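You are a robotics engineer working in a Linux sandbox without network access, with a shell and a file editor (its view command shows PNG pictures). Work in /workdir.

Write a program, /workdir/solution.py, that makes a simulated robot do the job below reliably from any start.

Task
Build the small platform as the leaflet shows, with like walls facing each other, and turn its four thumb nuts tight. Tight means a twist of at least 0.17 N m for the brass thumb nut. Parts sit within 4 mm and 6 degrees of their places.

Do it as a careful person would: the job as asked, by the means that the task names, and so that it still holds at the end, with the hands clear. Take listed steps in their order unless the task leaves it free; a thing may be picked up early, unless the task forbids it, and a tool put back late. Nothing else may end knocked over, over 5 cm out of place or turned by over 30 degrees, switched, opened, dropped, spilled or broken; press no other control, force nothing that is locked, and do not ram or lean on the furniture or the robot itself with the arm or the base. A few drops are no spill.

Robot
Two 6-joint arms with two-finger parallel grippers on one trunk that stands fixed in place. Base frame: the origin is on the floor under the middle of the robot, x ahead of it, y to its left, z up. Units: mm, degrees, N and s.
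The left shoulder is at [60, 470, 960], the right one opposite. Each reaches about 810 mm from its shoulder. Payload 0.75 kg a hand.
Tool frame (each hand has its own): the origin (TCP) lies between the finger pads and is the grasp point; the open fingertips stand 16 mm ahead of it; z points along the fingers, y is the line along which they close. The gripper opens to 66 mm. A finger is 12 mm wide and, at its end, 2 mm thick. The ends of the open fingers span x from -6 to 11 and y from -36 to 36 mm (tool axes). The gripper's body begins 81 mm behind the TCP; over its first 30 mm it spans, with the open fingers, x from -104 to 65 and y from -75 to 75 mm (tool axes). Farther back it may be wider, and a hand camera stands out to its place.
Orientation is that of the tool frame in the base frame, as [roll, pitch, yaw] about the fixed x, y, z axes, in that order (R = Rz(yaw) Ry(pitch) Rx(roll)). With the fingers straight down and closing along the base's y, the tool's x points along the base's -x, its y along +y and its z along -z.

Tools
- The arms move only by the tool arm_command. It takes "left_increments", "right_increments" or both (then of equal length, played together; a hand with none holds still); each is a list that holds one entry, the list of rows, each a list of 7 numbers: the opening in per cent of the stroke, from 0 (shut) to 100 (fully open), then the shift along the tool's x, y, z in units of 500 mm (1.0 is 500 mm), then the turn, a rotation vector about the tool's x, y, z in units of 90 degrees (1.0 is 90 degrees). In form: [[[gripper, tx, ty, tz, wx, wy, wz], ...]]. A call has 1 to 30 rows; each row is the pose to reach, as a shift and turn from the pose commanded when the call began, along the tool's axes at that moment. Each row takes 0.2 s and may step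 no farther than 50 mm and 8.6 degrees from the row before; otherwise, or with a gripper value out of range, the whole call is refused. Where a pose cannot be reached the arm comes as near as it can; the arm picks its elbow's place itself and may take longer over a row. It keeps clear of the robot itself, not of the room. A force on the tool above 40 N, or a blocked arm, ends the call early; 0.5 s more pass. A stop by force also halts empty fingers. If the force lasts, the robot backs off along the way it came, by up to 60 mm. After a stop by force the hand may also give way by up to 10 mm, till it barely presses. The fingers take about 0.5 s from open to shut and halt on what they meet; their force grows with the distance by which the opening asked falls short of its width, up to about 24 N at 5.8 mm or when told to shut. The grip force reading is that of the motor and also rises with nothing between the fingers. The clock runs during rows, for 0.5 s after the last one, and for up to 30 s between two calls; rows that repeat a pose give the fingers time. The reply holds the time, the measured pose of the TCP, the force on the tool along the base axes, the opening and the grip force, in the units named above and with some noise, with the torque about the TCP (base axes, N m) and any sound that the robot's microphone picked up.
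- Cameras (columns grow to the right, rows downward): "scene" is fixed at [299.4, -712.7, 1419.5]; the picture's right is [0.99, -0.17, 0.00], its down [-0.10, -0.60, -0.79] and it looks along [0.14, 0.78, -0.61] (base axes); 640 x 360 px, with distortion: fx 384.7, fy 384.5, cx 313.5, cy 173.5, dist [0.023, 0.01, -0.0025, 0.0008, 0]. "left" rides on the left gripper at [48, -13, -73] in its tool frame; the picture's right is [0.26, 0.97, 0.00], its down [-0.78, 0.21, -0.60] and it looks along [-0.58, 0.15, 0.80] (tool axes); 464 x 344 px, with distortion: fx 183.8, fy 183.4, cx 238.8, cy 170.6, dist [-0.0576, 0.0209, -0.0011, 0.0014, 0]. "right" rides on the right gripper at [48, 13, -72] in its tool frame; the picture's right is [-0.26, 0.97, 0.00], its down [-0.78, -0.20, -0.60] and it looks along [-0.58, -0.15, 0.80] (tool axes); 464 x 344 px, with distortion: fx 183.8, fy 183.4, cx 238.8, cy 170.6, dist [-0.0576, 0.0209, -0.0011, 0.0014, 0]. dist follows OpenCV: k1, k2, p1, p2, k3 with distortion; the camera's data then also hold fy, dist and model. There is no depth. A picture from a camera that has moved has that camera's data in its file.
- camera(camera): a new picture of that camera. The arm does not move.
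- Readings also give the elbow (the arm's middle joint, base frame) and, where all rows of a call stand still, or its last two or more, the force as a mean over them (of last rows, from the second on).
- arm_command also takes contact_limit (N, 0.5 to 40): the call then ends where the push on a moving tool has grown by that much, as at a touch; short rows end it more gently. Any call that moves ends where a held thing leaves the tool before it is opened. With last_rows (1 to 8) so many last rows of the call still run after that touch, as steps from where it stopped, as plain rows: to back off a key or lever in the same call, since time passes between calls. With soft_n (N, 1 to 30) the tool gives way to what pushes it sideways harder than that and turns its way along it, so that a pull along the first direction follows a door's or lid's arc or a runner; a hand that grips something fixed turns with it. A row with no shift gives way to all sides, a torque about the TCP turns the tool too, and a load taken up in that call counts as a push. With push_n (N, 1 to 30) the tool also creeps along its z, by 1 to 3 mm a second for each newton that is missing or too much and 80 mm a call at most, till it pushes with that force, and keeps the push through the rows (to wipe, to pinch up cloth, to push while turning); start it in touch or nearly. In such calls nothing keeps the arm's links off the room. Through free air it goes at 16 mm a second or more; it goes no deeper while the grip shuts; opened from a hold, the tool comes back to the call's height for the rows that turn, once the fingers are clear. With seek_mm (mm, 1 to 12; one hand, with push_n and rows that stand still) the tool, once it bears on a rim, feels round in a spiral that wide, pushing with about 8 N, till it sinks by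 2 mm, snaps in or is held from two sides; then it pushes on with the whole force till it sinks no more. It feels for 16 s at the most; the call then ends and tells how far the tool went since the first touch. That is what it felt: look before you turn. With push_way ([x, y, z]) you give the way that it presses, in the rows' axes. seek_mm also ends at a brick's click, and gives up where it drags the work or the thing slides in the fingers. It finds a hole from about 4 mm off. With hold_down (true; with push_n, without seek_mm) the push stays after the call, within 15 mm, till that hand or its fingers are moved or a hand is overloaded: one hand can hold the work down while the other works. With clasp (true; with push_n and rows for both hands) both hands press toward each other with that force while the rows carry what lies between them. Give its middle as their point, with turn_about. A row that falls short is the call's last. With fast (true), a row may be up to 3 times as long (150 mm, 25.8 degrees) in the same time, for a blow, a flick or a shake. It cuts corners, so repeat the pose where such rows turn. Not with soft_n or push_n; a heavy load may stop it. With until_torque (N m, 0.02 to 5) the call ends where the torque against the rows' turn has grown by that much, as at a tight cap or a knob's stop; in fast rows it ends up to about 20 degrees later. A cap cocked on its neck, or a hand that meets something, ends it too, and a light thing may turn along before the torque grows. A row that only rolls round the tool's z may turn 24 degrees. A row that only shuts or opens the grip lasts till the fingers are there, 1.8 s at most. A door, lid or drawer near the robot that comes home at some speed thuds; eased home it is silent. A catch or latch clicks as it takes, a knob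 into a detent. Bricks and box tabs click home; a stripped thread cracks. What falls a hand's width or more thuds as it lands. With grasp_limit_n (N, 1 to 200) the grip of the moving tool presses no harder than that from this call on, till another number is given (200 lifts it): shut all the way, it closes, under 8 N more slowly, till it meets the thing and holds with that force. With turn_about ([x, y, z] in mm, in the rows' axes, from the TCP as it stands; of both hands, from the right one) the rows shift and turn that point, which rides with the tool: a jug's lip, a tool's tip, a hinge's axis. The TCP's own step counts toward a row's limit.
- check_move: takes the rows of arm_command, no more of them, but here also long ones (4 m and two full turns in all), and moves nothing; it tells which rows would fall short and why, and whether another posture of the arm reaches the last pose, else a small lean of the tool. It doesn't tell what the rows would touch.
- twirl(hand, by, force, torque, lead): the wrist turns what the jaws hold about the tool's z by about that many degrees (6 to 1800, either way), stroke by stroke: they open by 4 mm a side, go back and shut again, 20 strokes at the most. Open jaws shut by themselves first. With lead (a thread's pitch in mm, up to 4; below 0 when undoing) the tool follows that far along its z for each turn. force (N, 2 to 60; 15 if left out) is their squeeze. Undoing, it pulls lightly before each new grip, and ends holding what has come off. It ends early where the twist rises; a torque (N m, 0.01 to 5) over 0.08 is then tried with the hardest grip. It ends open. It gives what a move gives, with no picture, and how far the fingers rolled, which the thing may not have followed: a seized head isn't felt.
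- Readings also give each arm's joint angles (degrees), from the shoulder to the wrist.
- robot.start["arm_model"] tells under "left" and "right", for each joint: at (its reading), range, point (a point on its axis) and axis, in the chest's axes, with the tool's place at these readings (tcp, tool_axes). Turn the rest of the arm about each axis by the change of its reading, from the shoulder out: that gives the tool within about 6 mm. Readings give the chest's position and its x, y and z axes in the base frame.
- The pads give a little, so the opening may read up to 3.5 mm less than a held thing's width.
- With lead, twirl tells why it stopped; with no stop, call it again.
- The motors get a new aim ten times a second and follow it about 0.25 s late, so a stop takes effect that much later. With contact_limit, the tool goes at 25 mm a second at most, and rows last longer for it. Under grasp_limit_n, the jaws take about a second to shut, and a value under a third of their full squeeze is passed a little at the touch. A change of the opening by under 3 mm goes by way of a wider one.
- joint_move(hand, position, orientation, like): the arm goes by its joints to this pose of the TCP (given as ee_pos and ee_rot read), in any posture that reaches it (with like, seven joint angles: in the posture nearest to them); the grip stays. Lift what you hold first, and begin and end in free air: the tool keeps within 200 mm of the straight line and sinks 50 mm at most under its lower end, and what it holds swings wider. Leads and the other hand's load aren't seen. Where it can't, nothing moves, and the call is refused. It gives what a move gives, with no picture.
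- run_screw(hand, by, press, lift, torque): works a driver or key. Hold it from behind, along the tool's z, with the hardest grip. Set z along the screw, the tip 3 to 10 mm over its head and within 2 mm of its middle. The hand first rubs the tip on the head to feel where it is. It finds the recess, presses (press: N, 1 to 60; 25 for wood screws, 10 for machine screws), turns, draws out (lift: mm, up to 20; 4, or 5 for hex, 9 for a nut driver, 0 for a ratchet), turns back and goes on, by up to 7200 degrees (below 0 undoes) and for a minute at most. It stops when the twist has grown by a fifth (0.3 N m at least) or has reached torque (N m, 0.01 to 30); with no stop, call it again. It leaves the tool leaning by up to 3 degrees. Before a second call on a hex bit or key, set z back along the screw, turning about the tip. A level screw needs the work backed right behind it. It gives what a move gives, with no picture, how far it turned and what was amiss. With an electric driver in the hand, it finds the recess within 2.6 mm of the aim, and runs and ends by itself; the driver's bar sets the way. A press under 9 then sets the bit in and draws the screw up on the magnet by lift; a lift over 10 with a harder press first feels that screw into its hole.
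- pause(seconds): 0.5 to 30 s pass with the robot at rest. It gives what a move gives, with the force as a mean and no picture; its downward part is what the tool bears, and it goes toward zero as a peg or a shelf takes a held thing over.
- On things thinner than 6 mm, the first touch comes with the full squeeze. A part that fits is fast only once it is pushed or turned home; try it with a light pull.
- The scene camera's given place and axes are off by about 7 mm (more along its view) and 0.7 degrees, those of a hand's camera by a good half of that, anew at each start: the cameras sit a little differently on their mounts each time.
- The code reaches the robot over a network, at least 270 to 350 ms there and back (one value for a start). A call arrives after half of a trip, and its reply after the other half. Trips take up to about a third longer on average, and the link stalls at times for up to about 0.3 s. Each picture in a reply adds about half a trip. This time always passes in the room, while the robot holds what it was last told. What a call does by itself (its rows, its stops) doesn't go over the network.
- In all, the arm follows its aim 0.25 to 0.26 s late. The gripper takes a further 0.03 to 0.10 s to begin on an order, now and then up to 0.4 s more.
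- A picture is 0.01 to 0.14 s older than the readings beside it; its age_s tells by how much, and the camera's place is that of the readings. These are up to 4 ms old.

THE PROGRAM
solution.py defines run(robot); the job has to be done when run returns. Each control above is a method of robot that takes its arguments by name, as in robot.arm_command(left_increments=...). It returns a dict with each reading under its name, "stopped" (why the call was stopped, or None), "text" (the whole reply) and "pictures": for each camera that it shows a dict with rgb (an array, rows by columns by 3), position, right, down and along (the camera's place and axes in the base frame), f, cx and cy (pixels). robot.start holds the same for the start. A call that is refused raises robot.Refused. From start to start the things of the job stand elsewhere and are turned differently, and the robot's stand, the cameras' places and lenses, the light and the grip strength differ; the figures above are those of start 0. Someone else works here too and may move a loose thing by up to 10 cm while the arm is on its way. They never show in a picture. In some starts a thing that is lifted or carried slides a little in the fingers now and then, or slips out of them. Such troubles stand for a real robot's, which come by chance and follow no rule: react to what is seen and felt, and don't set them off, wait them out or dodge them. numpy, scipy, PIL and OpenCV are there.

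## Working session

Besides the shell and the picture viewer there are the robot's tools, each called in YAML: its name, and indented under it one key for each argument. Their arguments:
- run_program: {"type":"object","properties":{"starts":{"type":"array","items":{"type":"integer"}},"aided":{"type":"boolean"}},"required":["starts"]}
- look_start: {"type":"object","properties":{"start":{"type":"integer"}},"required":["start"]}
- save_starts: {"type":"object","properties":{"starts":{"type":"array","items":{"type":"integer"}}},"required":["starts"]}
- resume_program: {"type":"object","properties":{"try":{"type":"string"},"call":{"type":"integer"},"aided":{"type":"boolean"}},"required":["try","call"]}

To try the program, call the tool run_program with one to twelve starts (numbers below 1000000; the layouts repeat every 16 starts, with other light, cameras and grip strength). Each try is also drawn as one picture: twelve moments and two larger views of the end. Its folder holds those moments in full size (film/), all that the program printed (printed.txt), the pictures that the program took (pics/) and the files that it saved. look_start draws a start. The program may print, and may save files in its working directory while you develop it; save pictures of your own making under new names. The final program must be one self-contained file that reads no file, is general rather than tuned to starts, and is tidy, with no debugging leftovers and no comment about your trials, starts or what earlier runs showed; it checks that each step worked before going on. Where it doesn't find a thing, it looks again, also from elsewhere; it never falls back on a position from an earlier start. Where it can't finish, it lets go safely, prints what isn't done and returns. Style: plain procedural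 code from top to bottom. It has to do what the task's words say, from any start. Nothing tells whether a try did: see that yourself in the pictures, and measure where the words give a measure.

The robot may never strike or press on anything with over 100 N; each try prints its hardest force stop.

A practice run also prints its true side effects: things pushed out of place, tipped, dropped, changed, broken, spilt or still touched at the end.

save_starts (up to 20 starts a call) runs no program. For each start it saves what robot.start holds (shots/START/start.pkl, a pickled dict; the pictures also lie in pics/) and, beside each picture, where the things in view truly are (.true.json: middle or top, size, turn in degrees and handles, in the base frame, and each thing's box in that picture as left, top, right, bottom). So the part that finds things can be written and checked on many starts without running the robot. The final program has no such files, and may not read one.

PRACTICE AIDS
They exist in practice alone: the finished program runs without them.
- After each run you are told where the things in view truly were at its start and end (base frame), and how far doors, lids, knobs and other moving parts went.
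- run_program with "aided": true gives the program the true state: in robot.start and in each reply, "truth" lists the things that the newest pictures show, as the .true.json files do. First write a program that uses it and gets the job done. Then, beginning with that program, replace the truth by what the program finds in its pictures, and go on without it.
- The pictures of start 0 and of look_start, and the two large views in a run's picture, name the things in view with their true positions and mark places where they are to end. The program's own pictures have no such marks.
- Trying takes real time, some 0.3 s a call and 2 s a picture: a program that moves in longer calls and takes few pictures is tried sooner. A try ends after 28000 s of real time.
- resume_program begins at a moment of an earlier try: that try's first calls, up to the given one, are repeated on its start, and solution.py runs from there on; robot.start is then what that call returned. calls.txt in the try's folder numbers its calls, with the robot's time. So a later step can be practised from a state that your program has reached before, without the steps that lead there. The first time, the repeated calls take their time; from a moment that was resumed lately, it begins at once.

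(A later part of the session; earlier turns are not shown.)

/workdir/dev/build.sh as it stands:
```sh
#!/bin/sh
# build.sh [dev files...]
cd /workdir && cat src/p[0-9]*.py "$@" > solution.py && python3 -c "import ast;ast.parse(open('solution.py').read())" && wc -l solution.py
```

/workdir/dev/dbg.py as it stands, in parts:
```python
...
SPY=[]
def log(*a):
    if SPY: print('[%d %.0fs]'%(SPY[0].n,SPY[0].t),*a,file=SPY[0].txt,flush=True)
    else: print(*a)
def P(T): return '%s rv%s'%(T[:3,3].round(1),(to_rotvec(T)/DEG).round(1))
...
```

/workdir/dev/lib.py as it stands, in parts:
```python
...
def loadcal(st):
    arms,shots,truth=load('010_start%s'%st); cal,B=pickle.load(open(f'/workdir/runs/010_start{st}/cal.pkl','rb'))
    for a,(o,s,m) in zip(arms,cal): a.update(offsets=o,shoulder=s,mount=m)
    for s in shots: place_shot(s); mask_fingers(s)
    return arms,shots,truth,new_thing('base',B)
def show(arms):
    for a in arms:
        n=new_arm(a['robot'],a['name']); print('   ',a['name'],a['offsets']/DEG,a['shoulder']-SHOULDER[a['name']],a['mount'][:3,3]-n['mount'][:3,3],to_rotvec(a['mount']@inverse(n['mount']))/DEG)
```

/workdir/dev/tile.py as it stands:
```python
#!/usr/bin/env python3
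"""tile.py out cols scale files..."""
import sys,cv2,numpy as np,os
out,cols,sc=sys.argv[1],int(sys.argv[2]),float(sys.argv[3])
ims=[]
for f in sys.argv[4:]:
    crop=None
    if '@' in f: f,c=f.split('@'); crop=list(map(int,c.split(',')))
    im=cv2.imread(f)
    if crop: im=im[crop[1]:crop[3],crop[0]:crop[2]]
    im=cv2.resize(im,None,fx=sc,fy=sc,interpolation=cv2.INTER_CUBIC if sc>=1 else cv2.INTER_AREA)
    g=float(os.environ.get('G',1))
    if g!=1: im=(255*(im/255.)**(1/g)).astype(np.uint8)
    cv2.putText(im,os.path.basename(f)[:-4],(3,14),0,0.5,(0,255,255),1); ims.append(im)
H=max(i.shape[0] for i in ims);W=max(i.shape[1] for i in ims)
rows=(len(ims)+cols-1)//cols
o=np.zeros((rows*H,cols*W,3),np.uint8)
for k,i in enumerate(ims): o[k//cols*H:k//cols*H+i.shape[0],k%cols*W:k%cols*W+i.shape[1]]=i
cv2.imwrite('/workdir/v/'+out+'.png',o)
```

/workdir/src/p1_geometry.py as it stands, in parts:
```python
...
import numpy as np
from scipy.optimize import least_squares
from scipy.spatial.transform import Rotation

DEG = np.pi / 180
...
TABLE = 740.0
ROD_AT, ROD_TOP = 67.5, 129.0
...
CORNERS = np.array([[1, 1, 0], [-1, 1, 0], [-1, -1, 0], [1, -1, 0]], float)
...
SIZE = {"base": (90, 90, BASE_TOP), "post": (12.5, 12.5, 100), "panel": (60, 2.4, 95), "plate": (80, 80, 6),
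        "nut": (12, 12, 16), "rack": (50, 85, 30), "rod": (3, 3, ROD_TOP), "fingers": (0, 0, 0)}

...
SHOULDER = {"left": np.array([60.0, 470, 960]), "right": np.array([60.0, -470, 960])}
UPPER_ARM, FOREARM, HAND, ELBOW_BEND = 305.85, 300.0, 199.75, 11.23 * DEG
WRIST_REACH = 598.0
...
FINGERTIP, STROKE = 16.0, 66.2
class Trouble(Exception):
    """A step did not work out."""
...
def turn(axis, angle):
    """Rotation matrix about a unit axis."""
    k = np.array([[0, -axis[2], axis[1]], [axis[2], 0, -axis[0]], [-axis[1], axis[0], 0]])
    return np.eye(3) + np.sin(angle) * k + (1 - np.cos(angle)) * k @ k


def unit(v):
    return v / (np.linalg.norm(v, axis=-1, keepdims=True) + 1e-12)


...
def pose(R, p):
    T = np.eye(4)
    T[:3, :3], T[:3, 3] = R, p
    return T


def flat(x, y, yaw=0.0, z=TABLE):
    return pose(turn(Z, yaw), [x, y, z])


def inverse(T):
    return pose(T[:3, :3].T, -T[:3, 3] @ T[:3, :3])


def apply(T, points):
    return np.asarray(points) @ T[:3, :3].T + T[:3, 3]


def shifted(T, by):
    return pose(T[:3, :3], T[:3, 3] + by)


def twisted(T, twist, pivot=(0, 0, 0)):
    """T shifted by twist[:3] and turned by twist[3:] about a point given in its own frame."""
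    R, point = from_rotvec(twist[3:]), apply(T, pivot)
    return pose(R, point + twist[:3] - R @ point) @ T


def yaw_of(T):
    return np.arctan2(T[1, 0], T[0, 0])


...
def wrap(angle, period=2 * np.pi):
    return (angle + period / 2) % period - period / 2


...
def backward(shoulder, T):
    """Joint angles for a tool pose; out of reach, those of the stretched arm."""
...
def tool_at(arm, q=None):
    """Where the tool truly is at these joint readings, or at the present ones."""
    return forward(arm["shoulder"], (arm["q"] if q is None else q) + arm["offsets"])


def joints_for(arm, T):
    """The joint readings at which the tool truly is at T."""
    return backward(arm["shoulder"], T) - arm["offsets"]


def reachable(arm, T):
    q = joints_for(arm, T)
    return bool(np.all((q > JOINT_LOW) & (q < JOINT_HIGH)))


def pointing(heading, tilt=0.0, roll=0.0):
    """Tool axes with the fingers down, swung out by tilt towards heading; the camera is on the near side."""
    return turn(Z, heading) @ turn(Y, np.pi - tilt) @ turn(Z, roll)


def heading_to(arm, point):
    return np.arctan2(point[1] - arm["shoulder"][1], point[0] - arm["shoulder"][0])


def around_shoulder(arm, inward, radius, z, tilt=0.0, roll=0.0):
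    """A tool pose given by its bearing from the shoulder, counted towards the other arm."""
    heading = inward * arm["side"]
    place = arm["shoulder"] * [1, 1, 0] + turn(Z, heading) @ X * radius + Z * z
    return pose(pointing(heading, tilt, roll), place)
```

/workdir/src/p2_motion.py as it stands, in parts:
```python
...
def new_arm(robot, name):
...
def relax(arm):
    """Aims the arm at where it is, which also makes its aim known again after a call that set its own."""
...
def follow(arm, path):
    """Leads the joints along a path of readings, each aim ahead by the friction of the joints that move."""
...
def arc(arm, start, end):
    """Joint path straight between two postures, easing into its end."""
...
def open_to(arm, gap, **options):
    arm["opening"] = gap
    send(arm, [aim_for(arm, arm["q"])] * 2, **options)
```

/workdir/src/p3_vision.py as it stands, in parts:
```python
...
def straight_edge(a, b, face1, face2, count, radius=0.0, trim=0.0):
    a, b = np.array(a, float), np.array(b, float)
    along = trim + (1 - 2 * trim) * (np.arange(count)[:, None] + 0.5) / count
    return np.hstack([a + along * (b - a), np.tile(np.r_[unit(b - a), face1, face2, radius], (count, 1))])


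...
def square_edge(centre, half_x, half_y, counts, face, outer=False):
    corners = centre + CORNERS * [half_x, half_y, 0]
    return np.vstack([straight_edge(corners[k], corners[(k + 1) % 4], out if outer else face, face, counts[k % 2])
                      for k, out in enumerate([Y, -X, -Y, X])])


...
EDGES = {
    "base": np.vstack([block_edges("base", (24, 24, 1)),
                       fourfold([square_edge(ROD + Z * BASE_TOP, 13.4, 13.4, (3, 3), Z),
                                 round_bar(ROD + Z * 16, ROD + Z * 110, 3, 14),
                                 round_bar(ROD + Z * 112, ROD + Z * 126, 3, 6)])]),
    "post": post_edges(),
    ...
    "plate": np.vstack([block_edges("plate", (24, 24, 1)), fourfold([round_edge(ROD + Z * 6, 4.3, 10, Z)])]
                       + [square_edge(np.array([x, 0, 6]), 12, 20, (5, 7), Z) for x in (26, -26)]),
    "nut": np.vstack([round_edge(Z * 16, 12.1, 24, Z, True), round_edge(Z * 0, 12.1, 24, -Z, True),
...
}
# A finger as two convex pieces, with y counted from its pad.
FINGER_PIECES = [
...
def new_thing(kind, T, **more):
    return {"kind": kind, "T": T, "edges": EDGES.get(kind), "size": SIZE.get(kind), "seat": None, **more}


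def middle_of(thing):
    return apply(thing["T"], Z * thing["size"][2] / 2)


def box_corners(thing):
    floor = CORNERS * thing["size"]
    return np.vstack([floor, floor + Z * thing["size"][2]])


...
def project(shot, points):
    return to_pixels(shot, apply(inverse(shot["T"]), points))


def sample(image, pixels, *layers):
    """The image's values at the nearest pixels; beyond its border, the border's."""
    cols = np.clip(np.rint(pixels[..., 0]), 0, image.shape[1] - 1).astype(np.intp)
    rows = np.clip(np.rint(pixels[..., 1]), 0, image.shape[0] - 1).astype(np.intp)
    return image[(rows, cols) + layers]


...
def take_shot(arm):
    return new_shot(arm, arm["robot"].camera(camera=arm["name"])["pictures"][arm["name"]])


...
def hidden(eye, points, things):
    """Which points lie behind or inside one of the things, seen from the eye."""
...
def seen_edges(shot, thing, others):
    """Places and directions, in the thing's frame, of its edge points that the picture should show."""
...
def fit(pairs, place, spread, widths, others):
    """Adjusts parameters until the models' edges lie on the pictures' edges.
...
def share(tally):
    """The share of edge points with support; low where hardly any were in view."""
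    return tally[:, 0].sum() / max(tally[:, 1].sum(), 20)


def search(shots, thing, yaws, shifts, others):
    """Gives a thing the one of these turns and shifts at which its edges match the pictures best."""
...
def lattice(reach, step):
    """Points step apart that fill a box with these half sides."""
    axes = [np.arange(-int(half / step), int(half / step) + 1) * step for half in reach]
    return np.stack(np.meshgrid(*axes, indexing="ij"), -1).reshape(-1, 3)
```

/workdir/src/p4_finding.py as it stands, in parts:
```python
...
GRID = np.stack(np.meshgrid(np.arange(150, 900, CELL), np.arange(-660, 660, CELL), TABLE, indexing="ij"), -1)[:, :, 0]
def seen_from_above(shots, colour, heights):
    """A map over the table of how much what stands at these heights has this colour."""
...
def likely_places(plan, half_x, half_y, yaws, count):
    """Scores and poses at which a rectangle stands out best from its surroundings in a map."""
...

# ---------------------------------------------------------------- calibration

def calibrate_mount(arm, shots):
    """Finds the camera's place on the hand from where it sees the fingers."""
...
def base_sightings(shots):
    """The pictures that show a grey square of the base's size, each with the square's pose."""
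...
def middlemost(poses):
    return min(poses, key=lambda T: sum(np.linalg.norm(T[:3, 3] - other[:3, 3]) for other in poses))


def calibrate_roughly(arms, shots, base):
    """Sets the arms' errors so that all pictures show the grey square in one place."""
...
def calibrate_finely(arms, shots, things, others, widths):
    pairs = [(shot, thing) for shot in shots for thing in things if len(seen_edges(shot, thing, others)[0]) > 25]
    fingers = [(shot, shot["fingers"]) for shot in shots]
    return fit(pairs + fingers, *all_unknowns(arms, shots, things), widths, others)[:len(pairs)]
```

View /workdir/v/a.png

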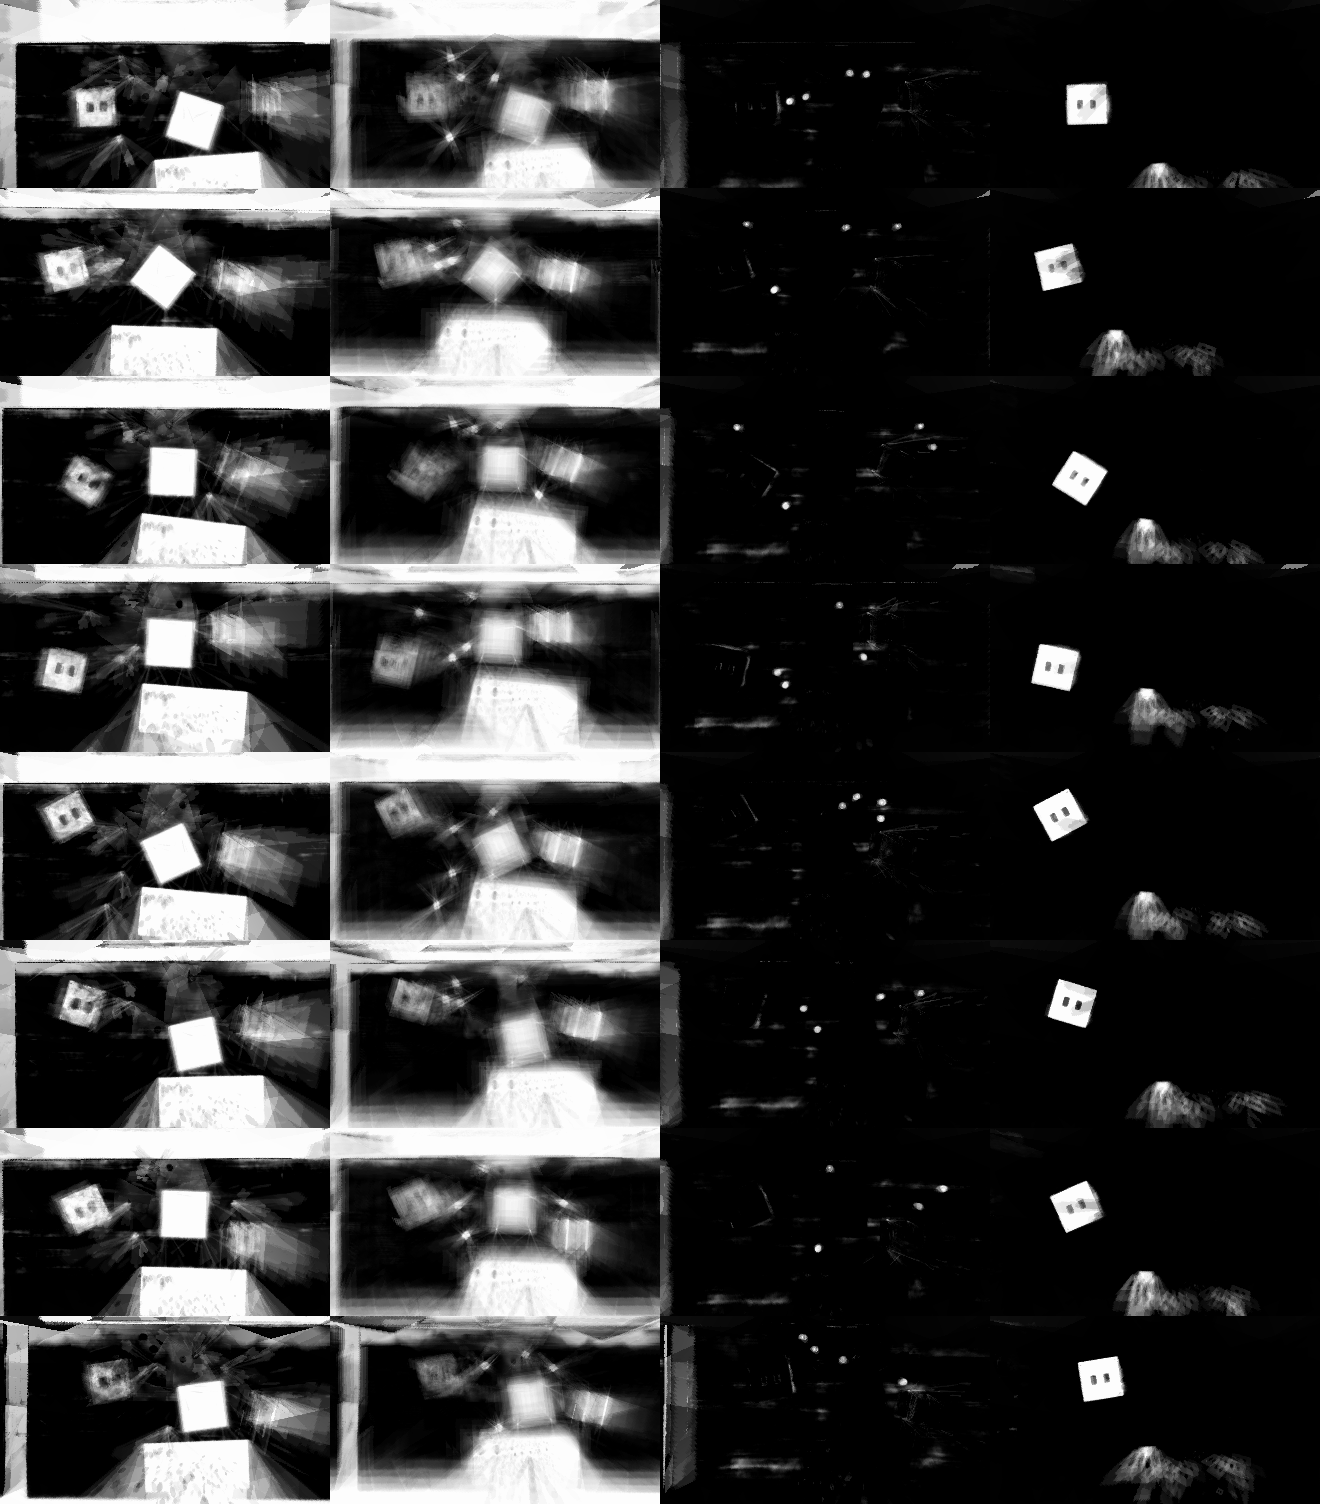

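```bash
cd /workdir && python3 - <<'EOF'
s=open('src/p4_finding.py').read()
s=s.replace('''# ---------------------------------------------------------------- calibration
''','''def refine(shots, thing, spread, widths, others):
    """Fits a thing's pose, free by spread along and about the room's axes; returns its edges' share of support."""
    start, loose = thing["T"], np.flatnonzero(spread)

    def place(x):
        thing["T"] = twisted(start, np.eye(6)[:, loose] @ x, Z * thing["size"][2] / 2)

    return share(fit([(shot, thing) for shot in shots], place, np.array(spread)[loose], widths, others))


def best_shots(shots, thing, others, count):
    """The pictures that show the most of a thing, and the largest."""
    worth = [len(seen_edges(shot, thing, others)[0]) / np.linalg.norm(shot["T"][:3, 3] - middle_of(thing))
             for shot in shots]
    return [shots[k] for k in np.argsort(worth)[::-1][:count] if worth[k] > 0]


def pin_down(shots, thing, reach, yaw_range, others):
    """Seeks a resting thing near its present pose; returns its edges' share of support."""
    others = [other for other in others if other is not thing]
    shots = best_shots(shots, thing, others, 5)
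    if not shots:
        return 0.0
    yaw_step = 2.5 / np.linalg.norm((apply(thing["T"], box_corners(thing)) - middle_of(thing))[:, :2], axis=1).max()
    search(shots, thing, lattice((yaw_range, 0, 0), yaw_step)[:, 0], lattice((reach, reach, 0), 1.5), others)
    return refine(shots, thing, [3, 3, 0, 0, 0, yaw_step * (yaw_range > 0)], (1.5, 1.0, 0.7), others)


# ---------------------------------------------------------------- calibration
''')
open('src/p4_finding.py','w').write(s)
s=open('src/p3_vision.py').read()
s=s.replace('''# A finger as two convex''','''RACK_SLOTS = [pose(np.eye(3), [0, y, 8]) for y in (-60, -20, 20, 60)]
EDGES["rack"] = np.vstack([square_edge(slot[:3, 3] + Z * 95, 60, 2.4, (16, 1), Z) for slot in RACK_SLOTS]
                          + [straight_edge(slot[:3, 3] + [x, 0, 65], slot[:3, 3] + [x, 0, 95], Z, Z, 6)
                             for slot in RACK_SLOTS for x in (60, -60)])
# A finger as two convex''')
open('src/p3_vision.py','w').write(s)
EOF
cat > dev/b4.py <<'EOF'
exec(open('/workdir/dev/lib.py').read())
NAMES={'post':'slotted post','nut':'brass thumb nut','plate':'top plate','rack':'panel rack'}
for st in sys.argv[1:]:
    arms,shots,truth,base=loadcal(st); things=[base]; print('start',st)
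    for kind,z,cols,half,yaws,cnt,reach,yr in[('plate',16,[('red',[20])],(80,80),np.arange(0,90,3),1,6,3),('rack',0,[('dull',[60,80,100])],(60,63),np.arange(-45,45,5),1,12,15),
           ('post',0,[('dull',[50,75]),('grey',[90,99])],(12,12),[0],10,6,45),('nut',0,[('brass',[12])],(11,11),[0],7,6,0)]:
        t0=time.time()
        plan=np.mean([seen_from_above(shots,c,h) for c,h in cols],0); out=[]
        for sc,T in likely_places(plan,*half,np.array(yaws)*DEG,cnt):
          for extra in([0,90] if kind in('plate','rack') else[0]):
            th=new_thing(kind,shifted(T,Z*z)@flat(0,0,extra*DEG,0)); sh=pin_down(shots,th,reach,yr*DEG,things)
            t=min((t for t in truth if t['name']==NAMES[kind]),key=lambda t:np.linalg.norm(t['centre'][:2]-th['T'][:2,3])); d=th['T'][:2,3]-t['centre'][:2]
            ok=np.linalg.norm(d)<15
            out.append('%.2f/%.2f'%(sc,sh)+('*(%.0f,%.0f,%.0f)'%(*d,wrap(yaw_of(th['T'])/DEG-t['yaw'],90 if kind=='post' else 180)*(kind!='nut')) if ok else ''))
            if ok and extra==0: things.append(th)
        print('  ',kind,'%.1fs'%(time.time()-t0),' '.join(out))
EOF
python3 dev/b4.py 0 1 2 3 4 5 6 7
```

```text
start 0
   plate 0.4s 1.73/0.67*(-4,2,90) 1.73/0.82*(-4,2,-0)
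   rack 1.2s 0.81/0.79*(-4,3,90) 0.81/0.41*(-4,2,-0)
   post 1.7s 1.11/0.79*(-4,1,1) 1.04/0.80*(-4,2,2) 0.99/0.84*(-4,2,1) 0.97/0.85*(-4,0,-1) 0.60/0.37 0.56/0.43 0.53/0.34 0.50/0.27 0.50/0.28 0.49/0.33
   nut 0.5s 1.69/0.80*(-4,1,-0) 1.47/0.84*(-5,2,-0) 1.40/0.78*(-4,1,0) 1.24/0.83*(-5,1,-0) 0.46/0.34 0.33/0.22 0.31/0.41
start 1
   plate 0.4s 1.59/0.70*(-1,-7,89) 1.59/0.87*(-1,-6,-1)
   rack 0.9s 0.92/0.86*(6,-7,89) 0.92/0.44*(6,-9,-0)
   post 1.2s 0.87/0.82*(0,-5,1) 0.84/0.85*(1,-6,-3) 0.82/0.85*(2,-6,-1) 0.80/0.89*(1,-7,-2) 0.64/0.46 0.56/0.37 0.55/0.34 0.52/0.48 0.49/0.29 0.46/0.29
   nut 0.3s 1.68/0.85*(1,-7,-0) 1.11/0.86*(4,-5,0) 1.02/0.85*(-1,-5,0) 1.01/0.86*(5,-5,0) 0.77/0.15 0.34/0.26 0.34/0.27
start 2
   plate 0.4s 1.80/0.87*(0,-2,-0) 1.80/0.73*(1,-2,90)
   rack 1.0s 0.96/0.84*(2,-2,89) 0.96/0.42*(3,-2,-1)
   post 1.4s 1.04/0.82*(0,-2,0) 0.95/0.79*(1,-1,0) 0.92/0.84*(2,-2,0) 0.60/0.85*(2,-1,-1) 0.60/0.24 0.56/0.27 0.55/0.41 0.55/0.41 0.52/0.30 0.51/0.36
   nut 0.3s 1.60/0.80*(1,-2,-0) 1.34/0.76*(0,-1,0) 1.24/0.82*(2,-1,0) 1.18/0.70*(3,-2,-0) 0.37/0.43 0.37/0.21 0.35/0.25
start 3
   plate 0.4s 1.77/0.88*(-6,0,-0) 1.77/0.70*(-7,-0,89)
   rack 0.9s 0.88/0.77*(-6,1,90) 0.88/0.38*(-6,-1,0)
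   post 1.3s 1.06/0.78*(-7,0,-1) 1.01/0.80*(-7,1,1) 0.94/0.76*(-7,1,-0) 0.69/0.80*(-6,1,-0) 0.55/0.37 0.53/0.29 0.44/0.41 0.44/0.30 0.43/0.22 0.41/0.30
   nut 0.4s 1.61/0.83*(-7,1,-0) 1.49/0.84*(-6,1,-0) 1.36/0.78*(-7,-0,-0) 1.07/0.81*(-6,1,-0) 0.63/0.16 0.49/0.07 0.48/0.28
start 4
   plate 0.4s 1.77/0.73*(-5,-0,-90) 1.77/0.89*(-5,-0,0)
   rack 1.1s 0.90/0.84*(-4,-0,-90) 0.90/0.45*(-4,-2,1)
   post 1.2s 1.06/0.85*(-5,-0,0) 1.02/0.81*(-5,1,3) 0.92/0.86*(-4,-0,-0) 0.86/0.92*(-5,-0,-0) 0.71/0.42 0.57/0.37 0.51/0.29 0.48/0.27 0.48/0.32 0.47/0.41
   nut 0.3s 1.60/0.83*(-4,-1,-0) 1.40/0.86*(-5,1,-0) 1.38/0.85*(-5,-0,-0) 1.15/0.83*(-5,-0,-0) 0.40/0.33 0.37/0.40 0.35/0.32
start 5
   plate 0.3s 1.73/0.86*(7,2,0) 1.73/0.70*(7,2,-90)
   rack 0.9s 0.92/0.80*(3,2,90) 0.92/0.38*(6,2,2)
   post 1.2s 1.06/0.77*(6,1,2) 0.96/0.79*(7,2,2) 0.88/0.82*(5,2,2) 0.65/0.82*(6,1,2) 0.62/0.43 0.55/0.32 0.53/0.30 0.52/0.23 0.51/0.23 0.50/0.36
   nut 0.3s 1.51/0.77*(6,2,0) 1.50/0.82*(6,2,0) 1.44/0.75*(5,1,0) 1.23/0.76*(3,2,-0) 0.51/0.35 0.43/0.23 0.42/0.27
start 6
   plate 0.3s 1.71/0.69*(-4,1,-90) 1.71/0.81*(-5,1,0)
   rack 0.9s 0.72/0.62 0.72/0.32
   post 1.3s 1.08/0.84*(-5,0,-1) 1.05/0.82*(-8,-0,1) 0.88/0.85*(-5,0,0) 0.63/0.86*(-6,-1,-0) 0.61/0.49 0.60/0.44 0.49/0.55 0.46/0.27 0.42/0.26 0.42/0.28
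   nut 0.3s 1.65/0.82*(-6,1,0) 1.54/0.78*(-8,-1,-0) 1.09/0.79*(-8,0,-0) 1.00/0.87*(-7,-1,0) 0.44/0.34 0.35/0.52 0.34/0.31
start 7
   plate 0.4s 1.81/0.74*(-1,-2,89) 1.81/0.91*(-1,-2,-1)
   rack 1.1s 0.90/0.89*(3,-3,89) 0.90/0.52*(3,-5,-1)
   post 1.9s 0.98/0.82*(0,-1,0) 0.93/0.89*(1,-1,-1) 0.87/0.91*(1,-0,-1) 0.65/0.22 0.61/0.28 0.54/0.39 0.53/0.87*(0,-2,-0) 0.50/0.30 0.50/0.54 0.49/0.40
   nut 0.5s 1.30/0.86*(3,-2,0) 1.20/0.84*(0,-0,-0) 1.12/0.86*(0,1,0) 1.08/0.81*(1,-1,0) 0.69/0.37 0.63/0.45 0.62/0.50
```

```bash
cd /workdir
python3 - <<'EOF'
s=open('src/p3_vision.py').read()
s=s.replace('''[square_edge(np.array([x, 0, 6]), 12, 20, (5, 7), Z) for x in (26, -26)]''','''[square_edge(np.array([0, y, 6]), 20, 12, (7, 5), Z) for y in (26, -26)]''')
open('src/p3_vision.py','w').write(s)
s=open('src/p1_geometry.py').read()
s=s.replace('''"rack": (50, 85, 30), "rod"''','''"rack": (50, 85, 30), "rest": (60, 60, 16), "rod"''')
open('src/p1_geometry.py','w').write(s)
EOF
cat > src/p5_room.py <<'EOF'
# ---------------------------------------------------------------- keeping clear

def of_kind(world, kind):
    return [thing for thing in world["things"] if thing["kind"] == kind]


def loose(world, kind):
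    return [thing for thing in of_kind(world, kind) if thing["seat"] is None]


def all_but(world, *things):
    return [other for other in world["things"] if not any(other is thing for thing in things)]


def carry_along(world):
    """Puts everything that is seated on the base where the base now has it."""
    for thing in world["things"]:
        if thing["seat"] is not None:
            thing["T"] = world["base"]["T"] @ thing["seat"]


FINGER_BALLS = np.array([[x, y, 16 - 59 * t, 3 * t] for t in np.linspace(0, 1, 11)
                         for x in np.linspace(-2 - 19 * t, 8 + 11 * t, 3 + int(3 * t))
                         for y in np.linspace(8 * t, 2.4 + 23 * t, 2 + int(2 * t))]
                        + [[x, 20, z, 15] for x in (-14, 14) for z in (-55, -72)])
BODY_BALLS = np.array([[x, y, -93, 14] for x in np.linspace(-30, 53, 6) for y in np.linspace(-63, 63, 8)]
                      + [[x, y, -101, 20] for x in (-60, -85) for y in (-12, 12)]
                      + [[0, y, -125, 35] for y in (-45, 45)] + [[48, y, -75, 14] for y in (-13, 13)]
                      + [[0, 0, z, 42] for z in (-130, -165, -200)])


def surface_points(thing):
    half = np.array(thing["size"]) * [1, 1, 0.5]
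    axes = [np.linspace(-side, side, 2 + int(side / 5)) for side in half]
    return np.stack(np.meshgrid(*axes), -1).reshape(-1, 3) + Z * half[2]


def room_around(world, balls, things):
    """How far these balls stay from the things and from the leaflet, which leans back from its foot."""
    points, radii = balls[:, :3], balls[:, 3]
    height = points[:, 2] - TABLE
    ahead = np.interp(points[:, 1], GRID[0, :, 1], world["far edge"]) - points[:, 0]
    least = np.min(np.maximum(0.9 * ahead + 0.4 * height, height - 270) - radii)
    for thing in things:
        beyond = abs((points - middle_of(thing)) @ thing["T"][:3, :3]) - np.array(thing["size"]) * [1, 1, 0.5]
        least = min(least, np.min(np.linalg.norm(np.maximum(beyond, 0), axis=1) - radii))
    return least


def hand_room(world, arm, T, gap, things):
    """How far hand and forearm stay from the things; below zero where they would meet the table."""
    finger = FINGER_BALLS + [0, gap / 2, 0, 0]
    balls = np.vstack([finger, finger * [1, -1, 1, 1], BODY_BALLS])
    balls[:, :3] = apply(T, balls[:, :3])
    q = backward(arm["shoulder"], T)
    forearm = balls[-1, :3] - np.arange(40, 300, 40)[:, None] * (turn(Z, q[0]) @ turn(Y, q[1] + q[2]))[:, 2]
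    balls = np.vstack([balls, np.c_[forearm, np.full(len(forearm), 36)]])
    return room_around(world, balls, things) if np.min(balls[:, 2] - 1.3 * balls[:, 3]) > TABLE else -1.0


def raised(arm, T, by):
    """A pose that much higher, drawn in towards the shoulder as far as the arm's reach demands."""
    wrist = T[:3, 3] + Z * by - T[:3, 2] * HAND - arm["shoulder"]
    excess = np.hypot(*wrist[:2]) - np.sqrt(WRIST_REACH ** 2 - wrist[2] ** 2)
    return shifted(T, Z * by - unit(wrist * [1, 1, 0]) * max(excess, 0))


def way_up(arm, T, height):
    """Joint path from a pose up to where the fingers, or what they hold, hang this high over the table."""
    lowest = T[2, 3] - FINGERTIP
    if arm["held"]:
        lowest = min(lowest, apply(T @ arm["grip"], box_corners(arm["held"]))[:, 2].min())
    rise = max(TABLE + height - lowest, 0)
    return [joints_for(arm, raised(arm, T, by) if by else T) for by in np.linspace(0, rise, 2 + int(rise / 25))]


def path_room(world, arm, path):
    things, rooms = all_but(world, arm["held"]), []
    for q in path:
        T = tool_at(arm, q)
        rooms.append(hand_room(world, arm, T, max(arm["opening"], arm["gap"]), things))
        if arm["held"]:
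            points = apply(T @ arm["grip"], surface_points(arm["held"]))
            rooms.append(room_around(world, np.c_[points, np.zeros(len(points))], things))
    return min(rooms)


def park(world, arm):
    rest = around_shoulder(arm, 0, 230, 1050)
    if np.linalg.norm(tool_at(arm)[:3, 3] - rest[:3, 3]) > 60:
        cross(world, arm, rest)


def cross(world, arm, goal):
    """Goes up, over everything and down to the goal."""
    for height in (160, 200, 240, 300):
        up, down = way_up(arm, tool_at(arm), height), way_up(arm, goal, height)[::-1]
        over = arc(arm, up[-1], down[0])
        if path_room(world, arm, over) > 15:
            break
    follow(arm, up[1:] + over + down[1:])


def travel(world, arm, goal):
    """Sends the other arm out of the way, and this one to the goal."""
    for other in world["arms"]:
        if other is not arm:
            park(world, other)
    cross(world, arm, goal)


# ---------------------------------------------------------------- taking stock

GOOD_FIT = 0.62
# Bearing, radius, tilt and roll of the poses from which an arm looks over its half of the table.
OVERVIEW = [(-10, 240, 0, -15), (25, 260, 0, -15), (58, 340, 0, -15), (58, 490, 18, -15), (25, 480, 18, -15),
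            (-8, 460, 18, -15)]
SECOND_OVERVIEW = [(0, 560, 25, 135), (25, 570, 25, 135), (50, 560, 25, 135), (62, 430, 5, 60), (30, 400, 0, 60),
                   (0, 380, 0, -70), (30, 540, 20, -100)]
# Tool height, tilt, roll and swing to the side of the poses from which an arm looks at one place.
CLOSE_VIEWS = [(1000, 5, -110, 0), (940, 0, -45, 0), (960, 25, 0, 40), (960, 25, 0, -40), (940, 0, 45, 0),
               (1000, 5, 110, 0)]
LYING = pose(turn(Y, 90 * DEG), [0, 0, 0])
# For each way a thing can rest: its pose over the middle of its footprint, the footprint's half sides, the
# colours it shows at heights over the table, the turns to try, and how far off in mm and degrees a hint may be.
RESTS = {
    "base": [(np.eye(4), (91, 91), {"grey": [11]}, range(0, 90, 3), 6, 3)],
    "plate": [(flat(0, 0, yaw * DEG, 16), (80, 80), {"red": [20]}, range(0, 90, 3), 6, 3) for yaw in (0, 90)],
    "rack": [(flat(0, 0, yaw * DEG, 0) @ flat(0, y, 0, 0), (60, 63), {"dull": [60, 80, 100]}, range(0, 90, 5), 12, 12)
             for yaw in (0, 90) for y in (-24, 0, 24)],
    "post": [(np.eye(4), (12, 12), {"dull": [50, 75], "grey": [90, 99]}, [0], 6, 45),
             (shifted(LYING, [-50, 0, 12.5]), (50, 12), {"dull": [12, 24]}, range(0, 180, 10), 9, 9)],
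    "nut": [(np.eye(4), (11, 11), {"brass": [12]}, [0], 6, 0),
            (shifted(LYING, [-8, 0, 12]), (11, 11), {"brass": [12]}, [0], 6, 90)],
}
COUNT = {"base": 1, "plate": 1, "rack": 1, "post": 4, "nut": 4}


def view_of(arm, point, z, tilt, roll, aside):
    """A tool pose from which the hand's camera sees a point clear of the fingers; None if there is none."""
    sight = arm["mount"][:3, :3] @ [0, -0.33, 1]
    for more in range(0, 60, 5):
        R = pointing(heading_to(arm, point) + aside * DEG, (tilt + more) * DEG, roll * DEG)
        eye, way = R @ arm["mount"][:3, 3], R @ sight
        T = pose(R, point - eye + way * (z + eye[2] - point[2]) / way[2])
        if way[2] < -0.3 and reachable(arm, shifted(T, Z * 30)):
            return T
    return None


def look_from(world, arm, poses):
    shots = []
    if not arm["held"]:
        arm["opening"] = STROKE
    for T in poses:
        if T is not None and hand_room(world, arm, T, STROKE, all_but(world, arm["held"])) > 15:
            travel(world, arm, T)
            shots.append(take_shot(arm))
    return shots


def look_over(world, arm, views):
    return look_from(world, arm, [around_shoulder(arm, bearing * DEG, radius, 1060, tilt * DEG, roll * DEG * arm["side"])
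                                  for bearing, radius, tilt, roll in views])


def look_at(world, arm, point, views):
    return look_from(world, arm, [view_of(arm, point, *view) for view in views])


def overlaps(thing, others):
    return any(hidden(middle_of(a) + 0.01, middle_of(a)[None], [b])[0]
               for other in others for a, b in ((thing, other), (other, thing)))


def find(world, shots, kind):
    """Adds those missing things of a kind that the pictures show."""
    found, plans = [], {}
    for rest, half, colours, yaws, reach, yaw_range in RESTS[kind]:
        if str(colours) not in plans:
            plans[str(colours)] = np.mean([seen_from_above(shots, *item) for item in colours.items()], 0)
        for score, T in likely_places(plans[str(colours)], *half, np.array(yaws) * DEG, 3 * COUNT[kind] - 2):
            thing = new_thing(kind, T @ rest)
            if score > 0.35 and not overlaps(thing, world["things"]):
                found.append((pin_down(shots, thing, reach, yaw_range * DEG, world["things"]), thing))
    for support, thing in sorted(found, key=lambda item: -item[0]):
        if support > GOOD_FIT and len(of_kind(world, kind)) < COUNT[kind] and not overlaps(thing, world["things"]):
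            world["things"].append(thing)
            log("found", kind, P(thing["T"]), round(support, 2))


def find_table_edges(world, shots):
    """Notes, for each y, where the free table begins and where the leaflet or the wall ends it."""
    plan = seen_from_above(shots, "dull", [0])
    for thing in world["things"]:
        plan[np.all(abs(apply(inverse(thing["T"]), GRID))[..., :2] < np.add(thing["size"][:2], 10), 2)] = -1
    run, ys = np.cumsum(plan, 0), GRID[0, :, 1]
    slope, middle = theilslopes(GRID[np.argmax(run[:70], 0), 0, 0][50:-50], ys[50:-50])[:2]
    world["near edge"] = middle + slope * ys
    run = np.cumsum(plan - 0.5, 0)
    world["far edge"] = minimum_filter1d(median_filter(GRID[np.argmin(run, 0), 0, 0], 21), 9)


def brightness(shots, panel, others):
    points = apply(panel["T"], [[x, y, 85] for x in (-40, 0, 40) for y in (-2.5, 2.5)])
    values = []
    for shot in shots:
        pixels = project(shot, points)
        shown = sample(shot["free"], pixels) & ~hidden(shot["T"][:3, 3], points, others)
        values += list(sample(shot["rgb"], pixels[shown]).mean(1))
    return np.median(values) if values else 0.0


def stock_rack(world, shots, rack):
    """Adds the panels that stand in the rack; the two lighter ones are the white ones."""
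    panels = [new_thing("panel", rack["T"] @ slot) for slot in RACK_SLOTS]
    world["things"] += panels
    panels.sort(key=lambda panel: brightness(shots, panel, world["things"]))
    log("panels", [brightness(shots, panel, world["things"]) for panel in panels])
    for panel, colour in zip(panels, ("black", "black", "white", "white")):
        panel["colour"] = colour


def survey(world):
    """Calibrates both arms on the base, and finds all parts."""
    arms, shots = world["arms"], []
    for arm in arms:
        own = look_over(world, arm, OVERVIEW)
        open_to(arm, 25)
        own.append(take_shot(arm))
        if calibrate_mount(arm, own) < GOOD_FIT:
            raise Trouble(f"the {arm['name']} camera does not show the fingers")
        shots += own
    sightings = base_sightings(shots)
    base = world["base"] = new_thing("base", middlemost([T for _, T in sightings]))
    for arm in arms[::-1]:
        shots += look_at(world, arm, base["T"][:3, 3] + Z * 25, CLOSE_VIEWS)
    for _ in range(2):
        calibrate_roughly(arms, shots, base)
    log("calibrated", share(calibrate_finely(arms, shots, [base], [base], (4, 3, 2, 1.2, 0.8))))
    world["things"] = [base] + [new_thing("rod", None, seat=pose(np.eye(3), c * ROD_AT)) for c in CORNERS]
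    carry_along(world)
    for kind in ("plate", "rack", "post", "nut"):
        find(world, shots, kind)
        if kind == "rack":
            stock_rack(world, shots, of_kind(world, "rack")[0])
    marks = [thing for thing in world["things"] if thing["kind"] in ("base", "plate", "post", "nut")]
    log("calibrated", share(calibrate_finely(arms, shots, marks, world["things"], (1.2, 0.8, 0.6))))
    carry_along(world)
    world["things"].append(new_thing("rest", shifted(of_kind(world, "plate")[0]["T"], -Z * 16)))
    find_table_edges(world, shots)


EOF
sed -i 's/^from scipy.optimize import least_squares/from scipy.ndimage import median_filter, minimum_filter1d\nfrom scipy.optimize import least_squares/; s/^from scipy.spatial.transform import Rotation/from scipy.spatial.transform import Rotation\nfrom scipy.stats import theilslopes/' src/p1_geometry.py
cat >> dev/dbg.py <<'EOF'
def checkpoint(world,name):
    w=dict(world); w['arms']=[{k:v for k,v in a.items() if k!='robot'} for a in world['arms']]
    w['things']=world['things']; pickle.dump(w,open('ck_%04d_%s.pkl'%(SPY[0].n,name),'wb')); log('CHECKPOINT',name)
def restore(robot,blob):
    w=pickle.loads(blob)
    for a in w['arms']: a['robot']=robot
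    for t in w['things']: t['edges']=EDGES.get(t['kind']); t['size']=SIZE.get(t['kind'])
    return w
def new_world_dev(robot):
    world={'arms':[new_arm(robot,n) for n in('left','right')],'things':[],'far edge':np.full(GRID.shape[1],900.)}
    for a in world['arms']: relax(a)
    return world
EOF
cat > dev/x6.py <<'EOF'
def main(robot):
    world=new_world_dev(robot); survey(world); checkpoint(world,'survey')
    log(world['near edge'][::40],world['far edge'][::20])
    for a in world['arms']: log(a['offsets']/DEG,a['shoulder']-SHOULDER[a['name']])
    a=world['arms'][1]; pl=of_kind(world,'plate')[0]
    look_at(world,a,middle_of(pl),[(830,0,0,0),(810,0,60,0),(810,0,-70,0)])
    a=world['arms'][0]; look_at(world,a,middle_of(of_kind(world,'rack')[0])+Z*50,[(890,0,0,0),(890,0,80,0)])
EOF
dev/build.sh dev/dbg.py dev/x6.py
```

```text
1055 solution.py
```

run_program:
  starts: [9]
  aided: true

```text
start 9: the program ran to its end; ended at 161 s after 69 calls; force stops 0; side effects: none; picture: runs/011_start9/film.png
truly, at the start (base frame, mm): platform base middle [386.0, 65.0, 805.0], turned 106.0 degrees; slotted post middle [557.0, -198.0, 790.0], turned 131.0 degrees; slotted post middle [519.0, -90.0, 790.0], turned -142.0 degrees; slotted post middle [434.0, -76.0, 790.0], turned 82.0 degrees; slotted post middle [405.0, -122.0, 790.0], turned 176.0 degrees; white wall panel middle [414.0, 397.0, 795.0], turned -18.0 degrees; black wall panel middle [402.0, 359.0, 795.0], turned -18.0 degrees; black wall panel middle [377.0, 283.0, 795.0], turned -18.0 degrees; white wall panel middle [390.0, 321.0, 795.0], turned -18.0 degrees; top plate middle [345.0, -339.0, 759.0], turned -81.0 degrees; brass thumb nut middle [271.0, 208.0, 748.0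], turned -91.0 degrees; brass thumb nut middle [526.0, 212.0, 748.0], turned 154.0 degrees; brass thumb nut middle [480.0, -177.0, 748.0], turned 92.0 degrees; brass thumb nut middle [327.0, -146.0, 748.0], turned -57.0 degrees; panel rack middle [396.0, 340.0, 755.0], turned -108.0 degrees; leaflet middle [726.0, 55.0, 873.0], turned -89.0 degrees
truly, at the end (base frame, mm): platform base middle [386.0, 65.0, 805.0], turned 106.0 degrees; slotted post middle [557.0, -198.0, 790.0], turned 131.0 degrees; slotted post middle [519.0, -90.0, 790.0], turned -142.0 degrees; slotted post middle [434.0, -76.0, 790.0], turned 82.0 degrees; slotted post middle [405.0, -122.0, 790.0], turned 176.0 degrees; white wall panel middle [414.0, 397.0, 795.0], turned -18.0 degrees; black wall panel middle [402.0, 359.0, 795.0], turned -18.0 degrees; black wall panel middle [377.0, 283.0, 795.0], turned -18.0 degrees; white wall panel middle [390.0, 321.0, 795.0], turned -18.0 degrees; top plate middle [345.0, -339.0, 759.0], turned -81.0 degrees; brass thumb nut middle [271.0, 208.0, 748.0], turned -91.0 degrees; brass thumb nut middle [526.0, 212.0, 748.0], turned 154.0 degrees; brass thumb nut middle [480.0, -177.0, 748.0], turned 92.0 degrees; brass thumb nut middle [327.0, -146.0, 748.0], turned -57.0 degrees; panel rack middle [396.0, 340.0, 755.0], turned -108.0 degrees; plate rest middle [345.0, -339.0, 748.0], turned -81.0 degrees
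```

```bash
cd /workdir && cat runs/011_start9/log.txt | cut -c1-250; ls runs/011_start9; G=1.4 python3 dev/tile.py a 3 1.1 $(ls runs/011_start9/pics/*.png | tail -5)
```

```text
[57 111s] calibrated 0.830762369262562
[57 111s] found plate [ 344.6 -337.2  756. ] rv[0.  0.  8.9] 0.85
[57 111s] found rack [395.5 341.2 740. ] rv[  0.    0.  161.8] 0.8
[57 111s] panels [np.float64(14.0), np.float64(19.5), np.float64(70.33333333333334), np.float64(73.33333333333333)]
[57 111s] found post [ 404.8 -119.   740. ] rv[ 0.   0.  -2.7] 0.8
[57 111s] found post [518.6 -88.1 740. ] rv[ 0.   0.  37.5] 0.78
[57 111s] found post [ 557.2 -195.9  740. ] rv[ 0.  0. 40.] 0.76
[57 111s] found post [434.1 -73.5 740. ] rv[ 0.   0.  -8.5] 0.73
[57 111s] found nut [ 480.6 -175.2  740. ] rv[0. 0. 0.] 0.79
[57 111s] found nut [526.3 214.  740. ] rv[0. 0. 0.] 0.78
[57 111s] found nut [ 327.2 -142.8  740. ] rv[0. 0. 0.] 0.75
[57 111s] found nut [270.6 209.8 740. ] rv[0. 0. 0.] 0.75
[57 111s] calibrated 0.7636785386336062
[57 111s] CHECKPOINT survey
[57 111s] [187.06 185.83 184.6  183.37 182.14 180.91 179.68 178.45 177.22] [874. 874. 874. 874. 874. 870. 874. 634. 630. 626. 626. 626. 878. 878. 882. 882. 882.]
[57 111s] [ 0.03 -0.48  0.09 -0.17  0.15 -4.28] [-0.95  1.58 -1.56]
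[57 111s] [-1.1   0.16  0.52  3.66 -0.92  5.03] [ 0.68 -1.81  4.78]
[69 160s] END cpu 17
calls.txt
ck_0057_survey.pkl
film
film.png
log.pkl
log.txt
pics
printed.txt
solution.py
```

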